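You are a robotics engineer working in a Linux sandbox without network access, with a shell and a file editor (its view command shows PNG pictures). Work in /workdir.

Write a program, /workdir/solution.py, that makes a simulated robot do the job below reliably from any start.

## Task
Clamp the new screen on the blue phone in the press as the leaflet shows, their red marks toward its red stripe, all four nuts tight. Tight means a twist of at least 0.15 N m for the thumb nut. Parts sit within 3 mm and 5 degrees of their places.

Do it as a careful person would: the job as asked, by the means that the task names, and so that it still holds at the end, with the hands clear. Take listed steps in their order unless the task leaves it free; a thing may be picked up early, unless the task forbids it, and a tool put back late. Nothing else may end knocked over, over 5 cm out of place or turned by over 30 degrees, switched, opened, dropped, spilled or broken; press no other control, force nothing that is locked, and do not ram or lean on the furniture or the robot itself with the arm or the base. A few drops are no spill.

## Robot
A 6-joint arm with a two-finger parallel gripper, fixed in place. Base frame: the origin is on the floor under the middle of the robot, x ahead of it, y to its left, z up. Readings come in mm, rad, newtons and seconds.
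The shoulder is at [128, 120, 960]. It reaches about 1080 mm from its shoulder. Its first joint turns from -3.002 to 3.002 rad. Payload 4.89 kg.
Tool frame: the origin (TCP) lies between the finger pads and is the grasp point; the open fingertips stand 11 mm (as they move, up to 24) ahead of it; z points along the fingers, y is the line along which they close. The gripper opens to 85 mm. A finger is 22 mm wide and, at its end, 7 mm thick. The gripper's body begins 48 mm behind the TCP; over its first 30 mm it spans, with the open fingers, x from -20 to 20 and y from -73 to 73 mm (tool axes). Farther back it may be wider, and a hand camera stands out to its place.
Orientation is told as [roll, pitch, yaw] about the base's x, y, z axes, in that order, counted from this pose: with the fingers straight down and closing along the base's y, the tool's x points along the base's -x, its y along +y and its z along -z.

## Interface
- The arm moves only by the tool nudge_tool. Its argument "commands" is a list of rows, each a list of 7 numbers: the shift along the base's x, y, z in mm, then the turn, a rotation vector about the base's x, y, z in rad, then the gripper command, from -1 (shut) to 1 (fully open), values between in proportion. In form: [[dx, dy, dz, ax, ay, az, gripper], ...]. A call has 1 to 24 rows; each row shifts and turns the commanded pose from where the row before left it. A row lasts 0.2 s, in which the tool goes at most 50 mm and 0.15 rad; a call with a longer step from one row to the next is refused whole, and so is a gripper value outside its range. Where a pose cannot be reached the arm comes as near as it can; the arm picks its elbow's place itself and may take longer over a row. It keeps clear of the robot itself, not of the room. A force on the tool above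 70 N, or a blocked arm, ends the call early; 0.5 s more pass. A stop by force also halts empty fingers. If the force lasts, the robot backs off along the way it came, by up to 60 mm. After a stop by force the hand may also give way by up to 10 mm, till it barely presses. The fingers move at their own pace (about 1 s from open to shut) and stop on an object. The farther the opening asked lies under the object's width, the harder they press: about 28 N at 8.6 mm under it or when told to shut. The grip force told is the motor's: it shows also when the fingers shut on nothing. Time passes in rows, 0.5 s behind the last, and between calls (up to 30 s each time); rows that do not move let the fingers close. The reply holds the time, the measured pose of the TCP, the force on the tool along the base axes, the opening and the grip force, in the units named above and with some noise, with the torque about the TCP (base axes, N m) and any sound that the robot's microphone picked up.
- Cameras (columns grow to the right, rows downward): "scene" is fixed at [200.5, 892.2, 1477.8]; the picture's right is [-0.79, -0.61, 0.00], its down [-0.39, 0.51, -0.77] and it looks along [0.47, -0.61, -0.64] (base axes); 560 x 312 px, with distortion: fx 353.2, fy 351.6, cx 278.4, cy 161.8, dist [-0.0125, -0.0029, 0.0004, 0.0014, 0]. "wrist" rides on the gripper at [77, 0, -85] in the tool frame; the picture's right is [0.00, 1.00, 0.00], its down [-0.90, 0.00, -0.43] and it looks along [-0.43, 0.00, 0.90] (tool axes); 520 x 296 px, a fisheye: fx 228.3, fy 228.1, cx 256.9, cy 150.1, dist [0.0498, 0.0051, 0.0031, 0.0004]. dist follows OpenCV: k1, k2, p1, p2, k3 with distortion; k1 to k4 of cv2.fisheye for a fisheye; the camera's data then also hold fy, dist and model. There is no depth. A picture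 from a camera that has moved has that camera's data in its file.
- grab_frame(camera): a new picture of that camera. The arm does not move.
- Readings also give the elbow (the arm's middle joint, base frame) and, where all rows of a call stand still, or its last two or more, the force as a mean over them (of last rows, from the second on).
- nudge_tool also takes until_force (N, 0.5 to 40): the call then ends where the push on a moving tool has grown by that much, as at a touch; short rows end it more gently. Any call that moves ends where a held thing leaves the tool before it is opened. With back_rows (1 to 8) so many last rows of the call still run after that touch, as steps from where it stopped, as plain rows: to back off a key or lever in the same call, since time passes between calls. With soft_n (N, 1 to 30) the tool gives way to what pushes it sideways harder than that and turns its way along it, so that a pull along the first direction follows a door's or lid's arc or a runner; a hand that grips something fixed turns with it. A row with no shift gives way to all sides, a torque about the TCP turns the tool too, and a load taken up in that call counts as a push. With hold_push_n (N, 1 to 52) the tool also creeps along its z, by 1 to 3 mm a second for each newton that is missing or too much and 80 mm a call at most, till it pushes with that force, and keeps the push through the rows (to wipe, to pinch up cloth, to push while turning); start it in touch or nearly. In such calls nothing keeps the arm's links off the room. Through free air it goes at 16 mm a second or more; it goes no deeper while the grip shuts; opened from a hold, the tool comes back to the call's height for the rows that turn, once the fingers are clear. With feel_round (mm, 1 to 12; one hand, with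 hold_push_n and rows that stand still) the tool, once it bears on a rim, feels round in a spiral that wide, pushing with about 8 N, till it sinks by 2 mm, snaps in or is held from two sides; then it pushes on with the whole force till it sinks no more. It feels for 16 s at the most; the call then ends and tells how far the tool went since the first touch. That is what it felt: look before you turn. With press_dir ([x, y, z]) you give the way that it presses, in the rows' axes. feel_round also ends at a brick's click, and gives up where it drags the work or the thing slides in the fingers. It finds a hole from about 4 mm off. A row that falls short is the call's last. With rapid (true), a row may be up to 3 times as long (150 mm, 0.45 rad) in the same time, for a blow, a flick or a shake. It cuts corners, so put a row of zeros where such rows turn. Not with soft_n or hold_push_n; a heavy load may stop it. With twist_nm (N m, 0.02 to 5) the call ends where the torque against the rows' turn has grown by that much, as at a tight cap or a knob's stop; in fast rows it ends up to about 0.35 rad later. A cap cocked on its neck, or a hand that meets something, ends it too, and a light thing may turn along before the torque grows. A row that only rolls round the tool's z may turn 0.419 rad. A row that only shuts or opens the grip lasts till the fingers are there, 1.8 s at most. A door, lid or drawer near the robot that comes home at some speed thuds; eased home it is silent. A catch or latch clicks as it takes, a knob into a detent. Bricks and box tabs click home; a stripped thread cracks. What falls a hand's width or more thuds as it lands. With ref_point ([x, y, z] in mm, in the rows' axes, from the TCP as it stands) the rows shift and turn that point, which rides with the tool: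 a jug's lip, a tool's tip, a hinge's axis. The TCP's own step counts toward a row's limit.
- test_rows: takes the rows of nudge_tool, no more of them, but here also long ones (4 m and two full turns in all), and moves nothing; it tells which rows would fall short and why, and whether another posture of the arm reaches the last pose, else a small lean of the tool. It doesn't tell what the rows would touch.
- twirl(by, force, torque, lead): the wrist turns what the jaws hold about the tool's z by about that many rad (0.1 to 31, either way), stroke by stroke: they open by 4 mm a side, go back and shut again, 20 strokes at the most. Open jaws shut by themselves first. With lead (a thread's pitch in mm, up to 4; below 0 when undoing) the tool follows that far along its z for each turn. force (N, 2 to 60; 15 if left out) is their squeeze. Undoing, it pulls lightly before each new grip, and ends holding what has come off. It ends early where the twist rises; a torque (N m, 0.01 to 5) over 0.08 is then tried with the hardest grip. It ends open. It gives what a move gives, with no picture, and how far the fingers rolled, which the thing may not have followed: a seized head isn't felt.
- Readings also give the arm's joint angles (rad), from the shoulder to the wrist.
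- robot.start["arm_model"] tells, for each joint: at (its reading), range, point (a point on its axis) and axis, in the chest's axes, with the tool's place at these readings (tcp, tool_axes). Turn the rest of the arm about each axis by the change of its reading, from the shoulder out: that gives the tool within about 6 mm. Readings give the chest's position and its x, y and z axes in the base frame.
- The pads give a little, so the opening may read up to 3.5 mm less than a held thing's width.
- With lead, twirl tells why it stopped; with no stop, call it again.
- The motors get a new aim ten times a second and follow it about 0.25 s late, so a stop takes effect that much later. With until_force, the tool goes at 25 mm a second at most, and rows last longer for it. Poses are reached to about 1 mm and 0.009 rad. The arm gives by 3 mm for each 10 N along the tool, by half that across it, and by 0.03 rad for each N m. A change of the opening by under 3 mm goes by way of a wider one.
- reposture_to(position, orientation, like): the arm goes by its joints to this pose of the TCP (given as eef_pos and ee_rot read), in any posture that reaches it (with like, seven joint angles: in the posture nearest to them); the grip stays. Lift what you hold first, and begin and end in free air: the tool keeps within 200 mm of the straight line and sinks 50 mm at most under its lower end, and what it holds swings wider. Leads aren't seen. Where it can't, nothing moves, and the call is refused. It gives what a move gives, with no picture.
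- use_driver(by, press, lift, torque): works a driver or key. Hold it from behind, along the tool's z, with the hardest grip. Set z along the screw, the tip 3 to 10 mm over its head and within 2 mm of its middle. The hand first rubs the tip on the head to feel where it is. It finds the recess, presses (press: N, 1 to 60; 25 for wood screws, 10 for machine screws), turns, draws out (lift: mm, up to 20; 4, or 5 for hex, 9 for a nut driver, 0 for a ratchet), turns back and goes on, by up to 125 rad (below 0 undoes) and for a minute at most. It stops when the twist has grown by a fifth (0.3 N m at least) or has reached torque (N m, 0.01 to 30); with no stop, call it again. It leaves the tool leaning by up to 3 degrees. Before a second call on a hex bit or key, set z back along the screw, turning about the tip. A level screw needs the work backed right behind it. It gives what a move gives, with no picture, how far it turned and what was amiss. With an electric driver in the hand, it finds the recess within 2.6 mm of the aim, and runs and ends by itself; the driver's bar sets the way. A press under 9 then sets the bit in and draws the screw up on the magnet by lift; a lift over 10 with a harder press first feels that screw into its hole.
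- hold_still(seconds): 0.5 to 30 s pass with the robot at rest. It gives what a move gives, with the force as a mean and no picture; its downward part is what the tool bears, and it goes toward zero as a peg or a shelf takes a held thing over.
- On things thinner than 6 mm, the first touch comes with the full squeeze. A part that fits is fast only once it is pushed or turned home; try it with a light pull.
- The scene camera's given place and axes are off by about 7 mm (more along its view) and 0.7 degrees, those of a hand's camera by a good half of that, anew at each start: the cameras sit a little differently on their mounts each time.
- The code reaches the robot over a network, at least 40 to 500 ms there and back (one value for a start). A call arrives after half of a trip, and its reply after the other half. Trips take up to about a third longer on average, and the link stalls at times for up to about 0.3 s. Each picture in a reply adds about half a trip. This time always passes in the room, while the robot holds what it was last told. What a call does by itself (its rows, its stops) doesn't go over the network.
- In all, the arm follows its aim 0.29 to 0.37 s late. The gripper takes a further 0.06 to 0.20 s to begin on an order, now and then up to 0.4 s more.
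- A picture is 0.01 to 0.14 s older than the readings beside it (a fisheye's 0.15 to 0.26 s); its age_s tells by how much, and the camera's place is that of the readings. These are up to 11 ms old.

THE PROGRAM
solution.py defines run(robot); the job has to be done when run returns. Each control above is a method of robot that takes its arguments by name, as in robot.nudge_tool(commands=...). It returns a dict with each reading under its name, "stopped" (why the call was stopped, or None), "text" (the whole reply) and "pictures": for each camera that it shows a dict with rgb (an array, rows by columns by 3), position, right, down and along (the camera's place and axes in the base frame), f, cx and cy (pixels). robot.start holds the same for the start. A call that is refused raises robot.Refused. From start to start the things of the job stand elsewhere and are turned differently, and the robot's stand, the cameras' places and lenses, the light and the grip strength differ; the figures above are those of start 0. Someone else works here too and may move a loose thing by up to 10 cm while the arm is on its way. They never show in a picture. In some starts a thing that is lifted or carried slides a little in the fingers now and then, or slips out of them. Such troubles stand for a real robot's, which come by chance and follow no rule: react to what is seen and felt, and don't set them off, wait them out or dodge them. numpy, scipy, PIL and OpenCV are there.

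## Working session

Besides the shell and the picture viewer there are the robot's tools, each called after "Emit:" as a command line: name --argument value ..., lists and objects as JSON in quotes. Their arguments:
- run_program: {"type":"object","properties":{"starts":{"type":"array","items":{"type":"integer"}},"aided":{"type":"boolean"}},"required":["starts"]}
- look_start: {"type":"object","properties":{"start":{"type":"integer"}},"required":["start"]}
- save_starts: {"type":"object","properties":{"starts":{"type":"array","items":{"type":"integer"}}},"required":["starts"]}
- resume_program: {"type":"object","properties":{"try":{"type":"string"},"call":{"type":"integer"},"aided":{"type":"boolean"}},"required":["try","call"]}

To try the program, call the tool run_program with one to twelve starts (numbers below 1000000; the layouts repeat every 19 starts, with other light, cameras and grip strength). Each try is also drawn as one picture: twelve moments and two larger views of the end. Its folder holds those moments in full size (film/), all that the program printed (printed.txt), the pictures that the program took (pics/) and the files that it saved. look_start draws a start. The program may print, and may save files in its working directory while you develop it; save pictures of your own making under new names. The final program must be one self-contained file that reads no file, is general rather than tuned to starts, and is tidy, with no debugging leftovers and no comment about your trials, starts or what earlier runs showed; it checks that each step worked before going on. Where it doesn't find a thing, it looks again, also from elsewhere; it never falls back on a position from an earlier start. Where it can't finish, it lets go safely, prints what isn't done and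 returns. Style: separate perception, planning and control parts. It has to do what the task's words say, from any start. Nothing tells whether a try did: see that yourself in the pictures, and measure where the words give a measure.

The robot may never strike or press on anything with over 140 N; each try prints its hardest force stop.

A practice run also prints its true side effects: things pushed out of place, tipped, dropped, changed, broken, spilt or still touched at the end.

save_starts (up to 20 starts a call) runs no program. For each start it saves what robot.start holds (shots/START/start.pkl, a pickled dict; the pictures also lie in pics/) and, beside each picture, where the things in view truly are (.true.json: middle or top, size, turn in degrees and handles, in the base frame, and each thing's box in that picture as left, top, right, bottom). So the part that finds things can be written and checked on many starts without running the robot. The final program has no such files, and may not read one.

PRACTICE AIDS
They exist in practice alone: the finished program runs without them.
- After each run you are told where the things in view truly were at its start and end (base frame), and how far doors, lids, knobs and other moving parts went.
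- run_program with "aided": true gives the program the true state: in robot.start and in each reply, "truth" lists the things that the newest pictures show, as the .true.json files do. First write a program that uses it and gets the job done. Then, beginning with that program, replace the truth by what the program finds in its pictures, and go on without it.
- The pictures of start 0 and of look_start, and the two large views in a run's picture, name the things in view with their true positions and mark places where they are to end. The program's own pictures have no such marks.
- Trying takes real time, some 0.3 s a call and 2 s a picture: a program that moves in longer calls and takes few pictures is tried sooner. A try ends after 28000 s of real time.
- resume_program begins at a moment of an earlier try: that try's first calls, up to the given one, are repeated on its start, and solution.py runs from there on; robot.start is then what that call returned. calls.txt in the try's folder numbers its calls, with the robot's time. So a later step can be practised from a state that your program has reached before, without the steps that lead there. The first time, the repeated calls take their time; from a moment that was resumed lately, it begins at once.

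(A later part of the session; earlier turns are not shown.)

```bash
cd /workdir && ls && wc -l src/*.py && cat src/a_geometry.py src/b_parts.py
```

```text
__pycache__
cal0.py
cal1.py
cat.py
cat2.py
dev.py
devlib.py
ed.py
geo.py
lg.sh
m1.py
m2.py
m3.py
m4.py
m5.py
mk.sh
mount0.npy
o1.txt
o2.txt
pics
runs
shots
sm.sh
solution.py
src
src_014
st.py
start0
t1.py
t10.py
t11.py
t12.py
t2.py
t3.py
t4.py
t4s.py
t5.py
t6.py
t7.py
t8.py
t9.py
v
x0.npy
x1.py
x2.py
x3.py
x4.py
x5.py
xarm.py
xdrop.py
xlib.py
xlog.py
xpinch.py
  212 src/a_geometry.py
   82 src/b_parts.py
  226 src/c_view.py
  206 src/d_search.py
   93 src/e_scene.py
  304 src/g_plan.py
   98 src/m_arm.py
  282 src/p_job.py
 1503 total
"""Clamp the new screen on the blue phone in the screen press, as the leaflet shows.

Leaflet order: four corner stops, phone, screen, rubber pad, pressure plate,
two clamp bars, four washers, four thumb nuts.

Lengths are in mm and angles in rad. A pose is a 4x4 matrix in the base frame. A part's
frame has its origin in the middle of its underside. The hand frame has its origin at the
TCP, y along the closing line, z up the fingers and the camera on its -x side.
"""
import itertools
from dataclasses import dataclass, replace
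from functools import lru_cache

import cv2
import numpy as np
from scipy.fft import fft2, ifft2
from scipy.ndimage import gaussian_filter1d
from scipy.optimize import linear_sum_assignment
from scipy.spatial.transform import Rotation

# ======================================================================================
# Geometry of the hand and of the parts
# ======================================================================================


def frame(x=0.0, y=0.0, z=0.0, yaw=0.0, pitch=0.0, roll=0.0):
    pose = np.eye(4)
    pose[:3, :3] = Rotation.from_euler("xyz", [roll, pitch, yaw]).as_matrix()
    pose[:3, 3] = x, y, z
    return pose


def twist(vector):
    """Pose from a shift and a rotation vector."""
    pose = np.eye(4)
    pose[:3, :3] = Rotation.from_rotvec(vector[3:]).as_matrix()
    pose[:3, 3] = vector[:3]
    return pose


def inverse(pose):
    return np.linalg.inv(pose)


def transform(pose, points):
    return np.asarray(points, float) @ pose[:3, :3].T + pose[:3, 3]


def raised(pose, height):
    return frame(z=height) @ pose


def at_height(pose, z):
    return raised(pose, z - pose[2, 3])


def at_place(pose, place):
    return frame(*(place - pose[:3, 3])) @ pose


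def place_of(pose):
    return pose[:3, 3]


def yaw_of(pose):
    return np.arctan2(pose[1, 0], pose[0, 0])


def tilt_of(pose):
    return np.arccos(np.clip(pose[2, 2], -1, 1))


def turn_between(start, end):
    """Rotation vector, in base axes, that takes one pose's axes to the other's."""
    return Rotation.from_matrix(end[:3, :3] @ start[:3, :3].T).as_rotvec()


def apart(one, other):
    """Horizontal distance between two poses."""
    return np.linalg.norm(one[:2, 3] - other[:2, 3])


def wrap(angle, period=2 * np.pi):
    return (angle + period / 2) % period - period / 2


def rectangle(length, width, x=0.0, y=0.0, corner=0.0):
    """Outline of a rectangle, with rounded corners if a radius is given."""
    points = []
    for quarter, (sx, sy) in enumerate([(1, 1), (-1, 1), (-1, -1), (1, -1)]):
        for angle in (quarter + np.linspace(0, 1, 4 if corner else 1)) * np.pi / 2:
            points.append([x + sx * (length / 2 - corner) + corner * np.cos(angle),
                           y + sy * (width / 2 - corner) + corner * np.sin(angle)])
    return np.array(points)


def circle(diameter, x=0.0, y=0.0, sides=24):
    angles = np.arange(sides) * 2 * np.pi / sides
    return np.c_[x + diameter / 2 * np.cos(angles), y + diameter / 2 * np.sin(angles)]


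def prism(outline, *heights):
    """Corners of an outline repeated at the given heights."""
    return np.vstack([np.c_[outline, np.full(len(outline), float(z))] for z in heights])


def box(xs, ys, zs):
    return np.array(list(itertools.product(xs, ys, zs)), float)


def fill_in(corners, spacing):
    """Points on all the lines between a convex piece's corners."""
    return np.vstack([np.linspace(one, other, int(np.linalg.norm(other - one) / spacing) + 2)
                      for one, other in itertools.combinations(corners, 2)])


def fingertip(gap):
    """How far the fingertips stand ahead of the TCP; they swing on 55 mm links."""
    return 24.1 - 55 + np.sqrt(55 ** 2 - ((gap - 14) / 2) ** 2)


def finger_solids(gap):
    """Convex pieces of both fingers in the hand frame: pad, knuckle and links."""
    end, half = -fingertip(gap), gap / 2
    knee = (63 + 0.1 * gap, 62 + 0.28 * gap)
    links = [(half + 2, end + 38), (half + 32, end + 44), knee, (35, 90), (13, 75), (13, 60)]
    one = [box((-11, 11), (half, half + 7), (end, end + 38)),
           box((-8, 8), (half + 7, half + 14), (end + 12, end + 38)),
           np.array([(x, y, z) for x in (-19, 19) for y, z in links], float)]
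    return one + [solid * [1, -1, 1] for solid in one]


OPEN = 85.0
PALM = box((-32, 32), (-38, 38), (62, 75))
UPPER_HAND = [box((-115, -40), (-25, 25), (70, 125)), box((35, 62), (-20, 20), (80, 130)),
              prism(circle(84, sides=8), 75, 300)]


@dataclass
class Edge:
    """A convex piece whose outline shows in pictures, and the colour change to look for there.

    With a sign, the first mix of red, green and blue is higher (+1) or lower (-1) inside the
    outline. With sign 0 any change in the mixes counts.
    """
    corners: np.ndarray
    mixes: tuple
    sign: int = 0
    solid: bool = True


def printed(outline, z, mixes, sign):
    """A flat mark or the mouth of a hole."""
    return Edge(prism(outline, z), mixes, sign, solid=False)


@dataclass(eq=False)
class Kind:
    """A kind of part, which looks the same after a turn by its period (0 if it is round).

    The colour test holds at the patch's points. The fingers close across the part's width,
    with their tips at one of the given heights over its underside. They may be shifted along
    the part, and rolled about its length by some degrees.
    """
    name: str
    size: tuple
    period: float
    edges: list
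    patch: np.ndarray
    colour_test: object
    tips: tuple = ()
    shifts: tuple = (0,)
    rolls: tuple = (0,)


@dataclass(eq=False)
class Seat:
    """Where a part belongs in the press's frame, and how far above that it meets its guides and comes to rest."""
    kind: Kind
    pose: np.ndarray
    entry: float
    rest: float = 0.0


def is_orange(rgb):
    red, green, blue = np.moveaxis(rgb, -1, 0)
    return (red > 1.3 * green) & (red > 1.8 * blue)


def is_yellow(rgb):
    red, green, blue = np.moveaxis(rgb, -1, 0)
    return (green - blue > 0.35 * green + 10) & (green > 0.68 * red) & (red > 0.85 * green)


def is_brass(rgb):
    red, green, blue = np.moveaxis(rgb, -1, 0)
    return (blue < 0.7 * green) & (green > 0.54 * red) & (red > 0.85 * green)


def is_teal(rgb):
    red, green, blue = np.moveaxis(rgb, -1, 0)
    return (green - red > 0.2 * green + 5) & (blue - red > 0.2 * blue + 5)


def is_blue(rgb):
    return rgb[..., 2] > 1.1 * rgb[..., 0]


def is_grey(rgb):
    return rgb.min(-1) > 0.55 * rgb.max(-1)


RED = ((1, -0.5, -0.5),)
BRIGHT = ((0.4, 0.4, 0.2),)
RED_ONLY = ((1, 0, 0),)
YELLOW = ((0.5, 0.5, -1),)
BRASS = ((0.5, 0.5, -1), (0.12, 0.12, 0.12))
ANY_COLOUR = ((0.6, 0, 0), (0, 0.6, 0), (0, 0, 0.6))

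FULL_TURN = 2 * np.pi
SLAB = rectangle(130, 58, corner=4)
SLAB_PATCH = rectangle(60, 20)
SLAB_SHIFTS = (0, 6, -6, 12, -12, -25)
RED_MARK = rectangle(7.5, 32, 59)
STOP_HOLE = -6.0
STOP_FIN = np.array([(x, y, z) for y in (-0.5, 13) for x, z in ((1, 16), (-1, 16), (-0.3, 18.6), (-2, 18.6))])

# A corner stop's hole is in its (-x, -y) corner and its notch opens toward (+x, +y).
STOP = Kind("corner stop", (26, 26, 19), FULL_TURN, [
    Edge(box((-13, 1), (-13, 13), (0, 16.2)), RED, 1),
    Edge(box((-13, 13), (-13, 1), (0, 16.2)), RED, 1),
    Edge(STOP_FIN, RED, 1),
    Edge(STOP_FIN[:, [1, 0, 2]], RED, 1),
    printed(rectangle(6.5, 6.5, STOP_HOLE, STOP_HOLE), 16.2, RED_ONLY, -1)],
    prism([(-8, 6), (6, -8), (-5, 4), (4, -5)], 16), is_orange,
    tips=(3, 8, 13), shifts=(0, 4, -4), rolls=(0, 7, -7))
# The phone and the screen have their red marks toward +x.
PHONE = Kind("blue phone", (130, 58, 8), FULL_TURN, [
    printed(RED_MARK, 8, RED, 1),
    printed(rectangle(122, 50), 8, BRIGHT, 1),
    printed(rectangle(63, 45, -6.4), 8, BRIGHT, -1),
    printed(rectangle(15.4, 16.2, -49.3), 8, RED, 1),
    printed(rectangle(20, 27, 40.1, 8), 8, RED, 1)],
    box((-30, 0, 30), (-27.3, 27.3), (8,)), is_blue, tips=(0,), shifts=SLAB_SHIFTS)
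SCREEN = Kind("new screen", (130, 58, 2), FULL_TURN, [
    printed(RED_MARK, 2, RED, 1),
    Edge(prism(SLAB, 0, 2), ANY_COLOUR)],
    box((-49, 40), (2, 5), (2,)), is_grey, tips=(-3.5,), shifts=SLAB_SHIFTS)
PAD = Kind("rubber pad", (130, 58, 5), np.pi, [Edge(prism(SLAB, 0, 5), YELLOW, 1)],
           prism(SLAB_PATCH, 5), is_yellow, tips=(-2,), shifts=SLAB_SHIFTS)
PLATE = Kind("pressure plate", (130, 58, 8), np.pi, [printed(SLAB, 7.7, ANY_COLOUR, 0)],
             prism(SLAB_PATCH, 8), is_grey, tips=(0,), shifts=SLAB_SHIFTS)
BAR = Kind("clamp bar", (116, 20, 9), np.pi, [
    Edge(prism(rectangle(116, 19.8), 0, 9), BRIGHT, -1),
    printed(circle(7, 48, sides=12), 9, BRIGHT, -1),
    printed(circle(7, -48, sides=12), 9, BRIGHT, -1)],
    prism(rectangle(60, 6), 9), is_grey,
    tips=(0,), shifts=(0, 12, -12, 25, -25), rolls=(0, 4, -4, 7, -7, 10, -10))
WASHER = Kind("washer", (18, 18, 4), 0, [
    Edge(prism(circle(18), 0.6, 3.8), RED_ONLY, 1),
    printed(circle(6.7, sides=12), 3.8, RED_ONLY, -1)],
    prism(circle(12.5, sides=6), 4), is_grey, tips=(-1.5,))
NUT = Kind("thumb nut", (26, 26, 16), 0, [
    Edge(np.vstack([prism(circle(25.2), 6, 15), prism(circle(23.6), 16)]), BRASS),
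    printed(circle(6.2, sides=12), 16, RED_ONLY, -1)],
    prism(circle(16, sides=6), 16), is_brass, tips=(5, 9, 13), shifts=(0, 4, -4))

# The press's frame lies in the middle of its top face, with x toward the red stripe.
PRESS = Kind("press", (200, 130, 12), FULL_TURN, [
    printed(rectangle(9, 44, 90.5), 0, RED, 1),
    Edge(prism(rectangle(199.8, 129.7, corner=6), -0.2), BRIGHT)],
    prism(rectangle(3, 30, 90.5), 0), is_orange)
PEGS = [frame(-72.4, -36.4), frame(72.4, -36.4, 0, np.pi / 2),
        frame(72.4, 36.4, 0, np.pi), frame(-72.4, 36.4, 0, -np.pi / 2)]
PEG_SIZE = (6, 6, 10)
STUDS = [(30, 48), (-30, -48), (30, -48), (-30, 48)]
STUD_SIZE = (6, 6, 42)
THREAD_PITCH = 1.0

# The leaflet's frame lies in the middle of its foot, with x toward its back.
LEAFLET_SIZE = (420.0, 297.0)
LEAFLET_LEAN = np.radians(20)
# How far behind the leaflet's foot the hand may go, and from which height over the bench on.
BACK_ROOM = ((148, 0), (96, 190))

STEPS = [
    [Seat(STOP, peg @ frame(-STOP_HOLE, -STOP_HOLE), 10) for peg in PEGS],
    [Seat(PHONE, frame(), 19)],
    [Seat(SCREEN, frame(z=8), 11)],
    [Seat(PAD, frame(z=10), 9)],
    [Seat(PLATE, frame(z=15), 4)],
    [Seat(BAR, frame(x, 0, 23, np.pi / 2), 19) for x in (30, -30)],
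    [Seat(WASHER, frame(x, y, 32), 10) for x, y in STUDS],
    [Seat(NUT, frame(x, y, 36), 6, rest=4.5) for x, y in STUDS]]
```

```bash
cd /workdir && cat src/c_view.py src/d_search.py
```

```text
# ======================================================================================
# Perception: cameras and edge fitting
# ======================================================================================


class View:
    """One picture with its camera. A hand camera's view also knows what the fingers hide."""

    def __init__(self, picture, hand=None, gap=None):
        self.rgb = picture["rgb"].astype(np.float32)
        self.focal = np.array([picture["f"], picture.get("fy", picture["f"])])
        self.centre = np.array([picture["cx"], picture["cy"]])
        self.dist = np.array(picture.get("dist", np.zeros(5)), float)
        self.fisheye = picture.get("model") == "fisheye"
        axes = np.array([picture["right"], picture["down"], picture["along"]]).T
        self.told = np.eye(4)
        self.told[:3, :3] = Rotation.from_matrix(axes).as_matrix()
        self.told[:3, 3] = picture["position"]
        self.hand, self.gap = hand, gap
        self.set_mount(np.zeros(6))

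    def set_mount(self, mount):
        """Correct the told camera pose by the camera's offset on its mount."""
        self.pose = self.told @ twist(mount)
        self.clear = np.zeros(self.rgb.shape[:2], np.uint8)
        self.clear[3:-3, 3:-3] = 1
        if self.hand is None:
            return
        self.clear &= cv2.circle(np.zeros_like(self.clear), self.centre.astype(int), int(1.1 * self.focal[0]), 1, -1)
        hidden = np.zeros_like(self.clear)
        for solid in finger_solids(self.gap) + [PALM]:
            pixels = self.project(transform(self.hand, fill_in(solid, 20)))
            cv2.fillConvexPoly(hidden, cv2.convexHull(np.round(pixels).astype(np.int32)), 1)
        margin = 5 if np.any(mount) else 25
        self.clear[cv2.dilate(hidden, np.ones((margin, margin), np.uint8)) > 0] = 0

    def project(self, points):
        local = (np.asarray(points, float) - place_of(self.pose)) @ self.pose[:3, :3]
        k = self.dist
        if self.fisheye:
            radius = np.hypot(local[..., 0], local[..., 1]) + 1e-9
            angle = np.arctan2(radius, local[..., 2])
            square = angle * angle
            scale = angle * (1 + square * (k[0] + square * (k[1] + square * (k[2] + square * k[3])))) / radius
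            flat = local[..., :2] * scale[..., None]
        else:
            flat = local[..., :2] / np.maximum(local[..., 2:], 1e-3)
            square = np.minimum((flat ** 2).sum(-1, keepdims=True), 2.0)
            flat = flat * (1 + square * (k[0] + square * k[1]))
        return flat * self.focal + self.centre

    def sees(self, pixels):
        """Which of the pixels lie in the picture and aren't hidden by the fingers."""
        cols = np.clip(np.round(pixels[..., 0]), 0, self.clear.shape[1] - 1).astype(int)
        rows = np.clip(np.round(pixels[..., 1]), 0, self.clear.shape[0] - 1).astype(int)
        return self.clear[rows, cols] > 0

    def sample(self, pixels):
        pixels = pixels.astype(np.float32)
        return cv2.remap(self.rgb, pixels[..., 0], pixels[..., 1], cv2.INTER_CUBIC,
                         borderMode=cv2.BORDER_REPLICATE)

    def colours(self, points):
        """Colours at those of the points that are in sight."""
        pixels = self.project(points)
        return self.sample(pixels[None])[0][self.sees(pixels)]


def outline_points(view, kind, pose):
    """Points along a part's outlines as this view sees them.

    Returns, for each edge of the kind, the edge with its points and tangents in the part's frame.
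    """
    to_camera = inverse(view.pose) @ pose

    def flatten(points):
        local = transform(to_camera, points)
        return local[:, :2] / np.maximum(local[:, 2:], 1.0) * view.focal[0]

    hulls = []
    for edge in kind.edges:
        flat = flatten(edge.corners).astype(np.float32)
        order = cv2.convexHull(flat, returnPoints=False).ravel()
        hulls.append((edge.corners[order], flat[order]))
    found = []
    for edge, (corners, flat) in zip(kind.edges, hulls):
        spans = np.roll(corners, -1, axis=0) - corners
        lengths = np.linalg.norm(view.project(transform(pose, corners + spans))
                                 - view.project(transform(pose, corners)), axis=1)
        counts = np.clip((lengths / 2.5).astype(int), 1, 40)
        side = np.repeat(np.arange(len(corners)), counts)
        shares = np.concatenate([(np.arange(count) + 1) / (count + 1) for count in counts])
        points = corners[side] + shares[:, None] * spans[side]
        keep = lengths[side] > 0.3
        for other, (_, around) in zip(kind.edges, hulls):
            if other is not edge and edge.solid and other.solid:
                along = np.roll(around, -1, axis=0) - around
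                along /= np.linalg.norm(along, axis=1, keepdims=True) + 1e-9
                offset = flatten(points)[:, None] - around
                keep &= (along[:, 0] * offset[..., 1] - along[:, 1] * offset[..., 0]).min(1) < 0.05
        tangents = spans[side] / (np.linalg.norm(spans[side], axis=1, keepdims=True) + 1e-9)
        found.append((edge, points[keep], tangents[keep]))
    return found


@dataclass
class Matches:
    """Outline points of one part paired with the edges that one view shows next to them."""
    view: View
    points: np.ndarray
    pixels: np.ndarray
    normals: np.ndarray
    strength: np.ndarray
    edge_index: np.ndarray
    share_seen: float

    def errors(self, pose):
        return ((self.view.project(transform(pose, self.points)) - self.pixels) * self.normals).sum(1)

    def rates(self, pose, pivot):
        """How the errors change as the part shifts along and turns about the pivot's axes."""
        points = transform(pose, self.points)
        moved = self.view.project(points[:, None] + 0.01 * pivot[:3, :3].T) - self.view.project(points)[:, None]
        shift = (moved * self.normals[:, None]).sum(2) / 0.01
        return np.c_[shift, np.cross(transform(inverse(pivot), points), shift)]


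def match_edges(view, kind, pose, reach):
    """Search up to reach pixels across a part's outlines for the edges in the picture."""
    step = 0.25
    offsets = np.arange(-reach - 2, reach + 2 + step / 2, step)
    nearness = np.exp(-0.5 * (offsets / (1.2 * reach)) ** 2) * (np.abs(offsets) <= reach)
    columns, total = [], 0
    for index, (edge, points, tangents) in enumerate(outline_points(view, kind, pose)):
        total += len(points)
        pixels = view.project(transform(pose, points))
        along = view.project(transform(pose, points + 0.1 * tangents)) - pixels
        normals = along[:, ::-1] * [1, -1] / (np.linalg.norm(along, axis=1, keepdims=True) + 1e-9)
        seen = view.sees(pixels) & view.sees(pixels + 2 * normals) & view.sees(pixels - 2 * normals)
        if not seen.any():
            continue
        points, pixels, normals = points[seen], pixels[seen], normals[seen]
        probes = pixels[:, None] + offsets[None, :, None] * normals[:, None]
        profiles = view.sample(probes) @ np.array(edge.mixes, np.float32).T
        slopes = gaussian_filter1d(profiles, 0.7 / step, axis=1, order=1, mode="nearest") / step
        response = -edge.sign * slopes[..., 0] if edge.sign else np.linalg.norm(slopes, axis=2)
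        peaks = (response >= np.roll(response, 1, 1)) & (response >= np.roll(response, -1, 1))
        score = np.maximum(response, 0) * peaks * nearness * view.sees(probes)
        best = np.clip(score.argmax(1), 1, len(offsets) - 2)
        rows = np.arange(len(best))
        before, peak, after = (response[rows, best + shift] for shift in (-1, 0, 1))
        shift = np.clip(0.5 * (after - before) / np.maximum(2 * peak - before - after, 1e-6), -1, 1)
        found = pixels + (offsets[best] + shift * step)[:, None] * normals
        columns.append((points, found, normals, peak * (score[rows, best] > 0), np.full(len(best), index)))
    if not columns:
        return None
    joined = [np.concatenate(column) for column in zip(*columns)]
    return Matches(view, *joined, share_seen=len(joined[0]) / total)


@dataclass(eq=False)
class Thing:
    """A part at a pose, with how well the pictures bore that pose out, and its seat once it is mounted."""
    kind: Kind
    pose: np.ndarray
    support: float = 0.0
    share_seen: float = 0.0
    seat: Seat = None


ON_BENCH = (30, 30, 0, 0, 0, 1)
ANY_HEIGHT = (30, 30, 30, 0, 0, 1)
ANY_POSE = (30, 30, 30, 0.3, 0.3, 1)
IN_FINGERS = (2, 0.5, 1, 0, 0.05, 0.02)
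MOUNT_SPREAD = (5, 5, 9, 0.01, 0.01, 0.01)
BLUR_SPREAD = 0.3
WEAKEST_EDGE = 2.5
FAIR_SUPPORT, GOOD_SUPPORT = 0.6, 0.7


def fit(things, views, spread=ON_BENCH, reaches=(6, 3, 2), axes=None, mount=None):
    """Move the things until their outlines lie on the edges in the views.

    spread tells how far a thing may be off along and about each of its axes (or the given
    axes); 0 fixes that freedom. With mount, the camera's offset is fitted too, and returned.
    Each thing's seventh unknown is the amount by which blur swells its outline.
    """
    first = [thing.pose for thing in things]
    pivots = [pose if axes is None else at_place(axes, place_of(pose)) for pose in first]
    scale = np.concatenate([(*spread[:5], spread[5] * bool(thing.kind.period), BLUR_SPREAD) for thing in things]
                           + [np.multiply(MOUNT_SPREAD, mount is not None)])
    state = np.r_[np.zeros(7 * len(things)), np.zeros(6) if mount is None else mount]
    free = scale > 0
    pairs = []
    for reach in reaches:
        pairs = [(index, match) for index, thing in enumerate(things) for view in views
                 if (match := match_edges(view, thing.kind, thing.pose, reach))]
        for slack in np.linspace(reach / 2, max(0.35, reach / 6), 5):
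            normal = np.diag(0.25 / np.where(free, scale, 1) ** 2)
            pull = normal @ state
            for index, match in pairs:
                own = slice(7 * index, 7 * index + 7)
                pose = things[index].pose
                errors = match.errors(pose) + state[own][6]
                rates = np.zeros((len(errors), len(state)))
                rates[:, own] = np.c_[match.rates(pose, at_place(pivots[index], place_of(pose))), np.ones(len(errors))]
                if mount is not None:
                    rates[:, -6:] = -match.rates(pose, match.view.pose)
                weights = np.clip(match.strength / 10, 0, 1) ** 2 * (match.strength > WEAKEST_EDGE)
                weighted = rates.T * weights / (1 + (errors / slack) ** 2)
                normal, pull = normal + weighted @ rates, pull + weighted @ errors
            state[free] -= np.linalg.solve(normal[np.ix_(free, free)], pull[free])
            for index, thing in enumerate(things):
                change = twist(state[7 * index:7 * index + 6])
                thing.pose = pivots[index] @ change @ inverse(pivots[index]) @ first[index]
            for view in views if mount is not None else ():
                view.set_mount(state[-6:])
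    for index, thing in enumerate(things):
        own = [match for owner, match in pairs if owner == index]
        good = [(np.abs(match.errors(thing.pose) + state[7 * index + 6]) < 1) & (match.strength > WEAKEST_EDGE)
                for match in own]
        thing.support = float(np.concatenate(good).mean()) if own else 0.0
        thing.share_seen = max((match.share_seen for match in own), default=0.0)
    return None if mount is None else state[-6:]


# ======================================================================================
# Perception: searching for the things
# ======================================================================================


def level_grid(low, high, z, cell):
    """Points of a level rectangle, indexed by x and y."""
    xs, ys = np.meshgrid(np.arange(low[0], high[0], cell), np.arange(low[1], high[1], cell), indexing="ij")
    return np.dstack([xs, ys, np.full_like(xs, z)])


def top_view(view, grid):
    """The picture as if it were painted on the grid, and which cells it covers."""
    pixels = view.project(grid)
    ahead = (grid - place_of(view.pose)) @ view.pose[:3, 2] > 0
    return view.sample(pixels), view.sees(pixels) & ahead


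def spot_pad(view, z):
    """Where the yellow pad on its teal mat would be if it lay at this height, or None."""
    cell = 4.0
    grid = level_grid((100, -1100), (1300, 1100), z, cell)
    rgb, seen = top_view(view, grid)
    count, labels = cv2.connectedComponents((is_yellow(rgb) & seen).astype(np.uint8))
    teal, best, best_score = is_teal(rgb) & seen, None, 0.1
    for label in range(1, count):
        blob = labels == label
        size = blob.sum() * cell ** 2 / (PAD.size[0] * PAD.size[1])
        if 0.3 < size < 3:
            around = (cv2.dilate(blob.astype(np.uint8), np.ones((11, 11), np.uint8)) > 0) & ~blob
            score = teal[around].mean() * min(size, 1 / size)
            if score > best_score:
                best, best_score = grid[blob].mean(0), score
    return best


def edge_field(views, grid, mixes, sign):
    """Outward direction and sureness of the edges that the views agree on in the grid's plane.

    The numbers are complex. With sign 0, edges of either sign count and the angles are doubled.
    """
    total, weights = np.zeros(grid.shape[:2], np.complex64), 1e-9
    for view in views:
        rgb, seen = top_view(view, grid)
        planes = cv2.GaussianBlur(rgb, (0, 0), 0.8) @ np.array(mixes, np.float32).T
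        slopes = np.gradient(planes, axis=0) + 1j * np.gradient(planes, axis=1)
        if sign:
            sureness = -sign * slopes[..., 0] / (np.abs(slopes[..., 0]) + WEAKEST_EDGE)
        else:
            sureness = (slopes ** 2).sum(-1) / ((np.abs(slopes) ** 2).sum(-1) + WEAKEST_EDGE ** 2)
        sight = place_of(view.pose) - grid
        weight = np.abs(sight[..., 2]) ** 3 / (sight ** 2).sum(-1) ** 2
        weight *= cv2.erode(seen.astype(np.uint8), np.ones((3, 3)))
        total, weights = total + weight * sureness, weights + weight
    return (total / weights).astype(np.complex64)


def template(kind, spacing):
    """For each edge of a kind: its mixes and sign, and its outline from above in complex numbers.

    A solid's top may be lighter or darker than its sides, so its sign is left open.
    """
    hulls = [cv2.convexHull(edge.corners[:, :2].astype(np.float32))[:, 0] for edge in kind.edges]
    for edge, hull in zip(kind.edges, hulls):
        corners = np.append(hull @ [1, 1j], hull[0] @ [1, 1j])
        run = np.r_[0, np.cumsum(np.abs(np.diff(corners)))]
        stations = np.arange(spacing / 2, run[-1], spacing)
        points = np.interp(stations, run, corners)
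        normals = -1j * np.exp(1j * np.angle(np.diff(corners)))[np.searchsorted(run, stations) - 1]
        outer = np.ones(len(points), bool)
        for other, around in zip(kind.edges, hulls):
            if other is not edge and edge.solid and other.solid:
                outer &= [cv2.pointPolygonTest(around, (point.real, point.imag), True) < -0.1
                          for point in points + normals / 2]
        if outer.any():
            yield (edge.mixes, 0 if edge.solid else edge.sign), points[outer], normals[outer]


def likely_poses(kind, views, low, high, z, count):
    """The poses in a rectangle, with the underside at height z, that match a kind best, with their scores."""
    cell = float(np.clip(kind.size[0] / 45, 1.25, 3))
    margin = 0.6 * kind.size[0]
    top = max(edge.corners[:, 2].max() for edge in kind.edges if edge.corners[:, 2].max() < 17)
    grid = level_grid(np.subtract(low, margin), np.add(high, margin), z + top, cell)
    shape = [cv2.getOptimalDFTSize(size) for size in grid.shape[:2]]
    outlines = list(template(kind, cell / 2))
    shares = np.sqrt([len(points) for _, points, _ in outlines])
    spectra = {key: fft2(edge_field(views, grid, *key), shape) for key in {key for key, _, _ in outlines}}
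    yaws = np.arange(0, kind.period or 1e-3, 3.0 * cell / kind.size[0])
    best, best_yaw = np.full(grid.shape[:2], -1.0), np.zeros(grid.shape[:2])
    for yaw in yaws:
        kernels = {key: np.zeros(shape, np.complex64) for key in spectra}
        for (key, points, normals), share in zip(outlines, shares / shares.sum()):
            cells = np.round(points * np.exp(1j * yaw) / cell)
            np.add.at(kernels[key], (cells.real.astype(int), cells.imag.astype(int)),
                      (normals * np.exp(1j * yaw)) ** (1 if key[1] else 2) * share / len(points))
        score = ifft2(sum(spectra[key] * fft2(kernel).conj() for key, kernel in kernels.items())).real
        score = score[:grid.shape[0], :grid.shape[1]]
        best_yaw[score > best], best = yaw, np.maximum(best, score)
    best[((grid[..., :2] < low) | (grid[..., :2] > high)).any(-1)] = -1
    found = []
    for _ in range(count):
        peak = np.unravel_index(best.argmax(), best.shape)
        found.append((float(best[peak]), frame(*grid[peak][:2], z, best_yaw[peak])))
        best[np.linalg.norm(grid - grid[peak], axis=-1) < 0.8 * kind.size[1]] = -1
    return found


def best_views(views, pose, count=5):
    """The views that show a place from nearest and most nearly from above."""
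    place = place_of(pose)

    def merit(view):
        sight = place_of(view.pose) - place
        return view.sees(view.project(place + box((-9, 9), (-9, 9), (9,)))).mean() * sight[2] / (sight @ sight)

    return sorted((view for view in views if merit(view) > 0), key=merit, reverse=True)[:count]


def find_leaflet(views, press):
    """The foot of the leaflet behind the press: the views agree on its print only in its true plane."""
    def face(foot, half_width, cell):
        sheet = level_grid((15, -half_width), (130, half_width), 0, cell)
        return edge_field(views, transform(foot @ frame(pitch=LEAFLET_LEAN - np.pi / 2), sheet), BRIGHT, 1)

    def agreement(foot):
        return (np.abs(face(foot, 180, 3)) ** 2).mean()

    foot = press @ frame(PRESS.size[0] / 2 + 60, 0, -PRESS.size[2])
    for changes in ([frame(x) for x in range(-60, 100, 4)], [frame(yaw=yaw / 100) for yaw in range(-16, 17, 2)],
                    [frame(x) for x in range(-6, 7)], [frame(yaw=yaw / 200) for yaw in range(-3, 4)]):
        foot = max((foot @ change for change in changes), key=agreement)
    cell, span = 2, round(LEAFLET_SIZE[0] / 2)
    sides = np.abs(face(foot, LEAFLET_SIZE[0] / 2 + 100, cell).imag.mean(0))
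    shifts = np.arange(-100, 100, cell)
    return foot @ frame(y=shifts[np.argmax(sides[:-span] * sides[span:] * np.exp(-0.5 * (shifts / 50) ** 2))])


def sight_line_at(view, point, z):
    """Where the camera's line of sight through a point has the height z."""
    eye = place_of(view.pose)
    return eye + (point - eye) * (z - eye[2]) / (point[2] - eye[2])


def find_press(views, spotter, spot):
    """The press and the pad beside it, given a spot that lay in line with the pad in one view."""
    matches = []
    for z in np.arange(-150, 150, 10) + spot[2]:
        middle = sight_line_at(spotter, spot, z)[:2]
        matches += likely_poses(PAD, views, middle - 60, middle + 60, z, 1)
    pad = max(matches, key=lambda match: match[0])[1]
    score, press = likely_poses(PRESS, views, pad[:2, 3] - 320, pad[:2, 3] + 320, pad[2, 3], 1)[0]
    things = [Thing(PRESS, press), Thing(PAD, pad)]
    fit(things, views, ANY_HEIGHT)
    return things if score > 0.5 and all(has_colour(thing, views) for thing in things) else None


def calibrate(views, landmarks):
    """The hand camera's offset on its mount, from how the landmarks show in views from all sides."""
    return fit(landmarks, views, ANY_HEIGHT, (16, 11, 7, 4, 2, 2), mount=np.zeros(6))


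def has_colour(thing, views):
    """Whether a thing has its kind's colour; glare may spoil it in most of the views."""
    samples = [view.colours(transform(thing.pose, thing.kind.patch)) for view in views]
    votes = [thing.kind.colour_test(np.median(colours, axis=0)) for colours in samples if len(colours)]
    return bool(votes) and np.mean(votes) > 0.3


def measure(kind, pose, views, levels):
    """The thing near a pose. It lies flat on one of the levels unless the views say otherwise."""
    free = Thing(kind, pose)
    fit([free], views, ANY_POSE, (8, 5, 3, 2))
    flat = [Thing(kind, frame(*sight_line_at(views[0], place_of(free.pose), z), yaw_of(free.pose)))
            for z in levels if abs(z - free.pose[2, 3]) < 9]
    if flat:
        fit(flat, views, ON_BENCH, (4, 2))
    for thing in flat:
        if abs(thing.pose[2, 3] - free.pose[2, 3]) < 2 and tilt_of(free.pose) < 0.035:
            return thing
    return max(flat + [free], key=lambda thing: thing.support - 0.08 * (thing is free))


def track(thing, view):
    """The thing as a close view shows it, or None if it isn't there."""
    seen = replace(thing)
    fit([seen], [view], ON_BENCH, (6, 3, 2))
    return seen if seen.support > FAIR_SUPPORT and seen.share_seen > 0.3 else None


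def find_in_hand(kind, view, in_hand):
    """A held part's pose in the hand frame. The pads centre it, but it may have slid or swung between them."""
    sags, swings, tries = (0, -4), (0, 0.12, -0.12), []
    if kind is WASHER:
        kind, sags, swings = replace(kind, edges=[Edge(kind.edges[0].corners, ANY_COLOUR)]), (0,), (0,)
    for slide, sag, swing in itertools.product((0, 4, -4), sags, swings):
        thing = Thing(kind, view.hand @ at_place(frame(pitch=swing) @ in_hand, place_of(in_hand) + [slide, 0, sag]))
        fit([thing], [view], IN_FINGERS, (4, 2), axes=view.hand)
        tries.append((thing.support - (0.06 if tries else 0), thing))
        if tries[0][0] > 0.85:
            break
    best = max(tries, key=lambda entry: entry[0])[1]
    seen = inverse(view.hand) @ best.pose
    return replace(best, pose=at_place(seen, place_of(seen) * [1, 0, 1]))
```

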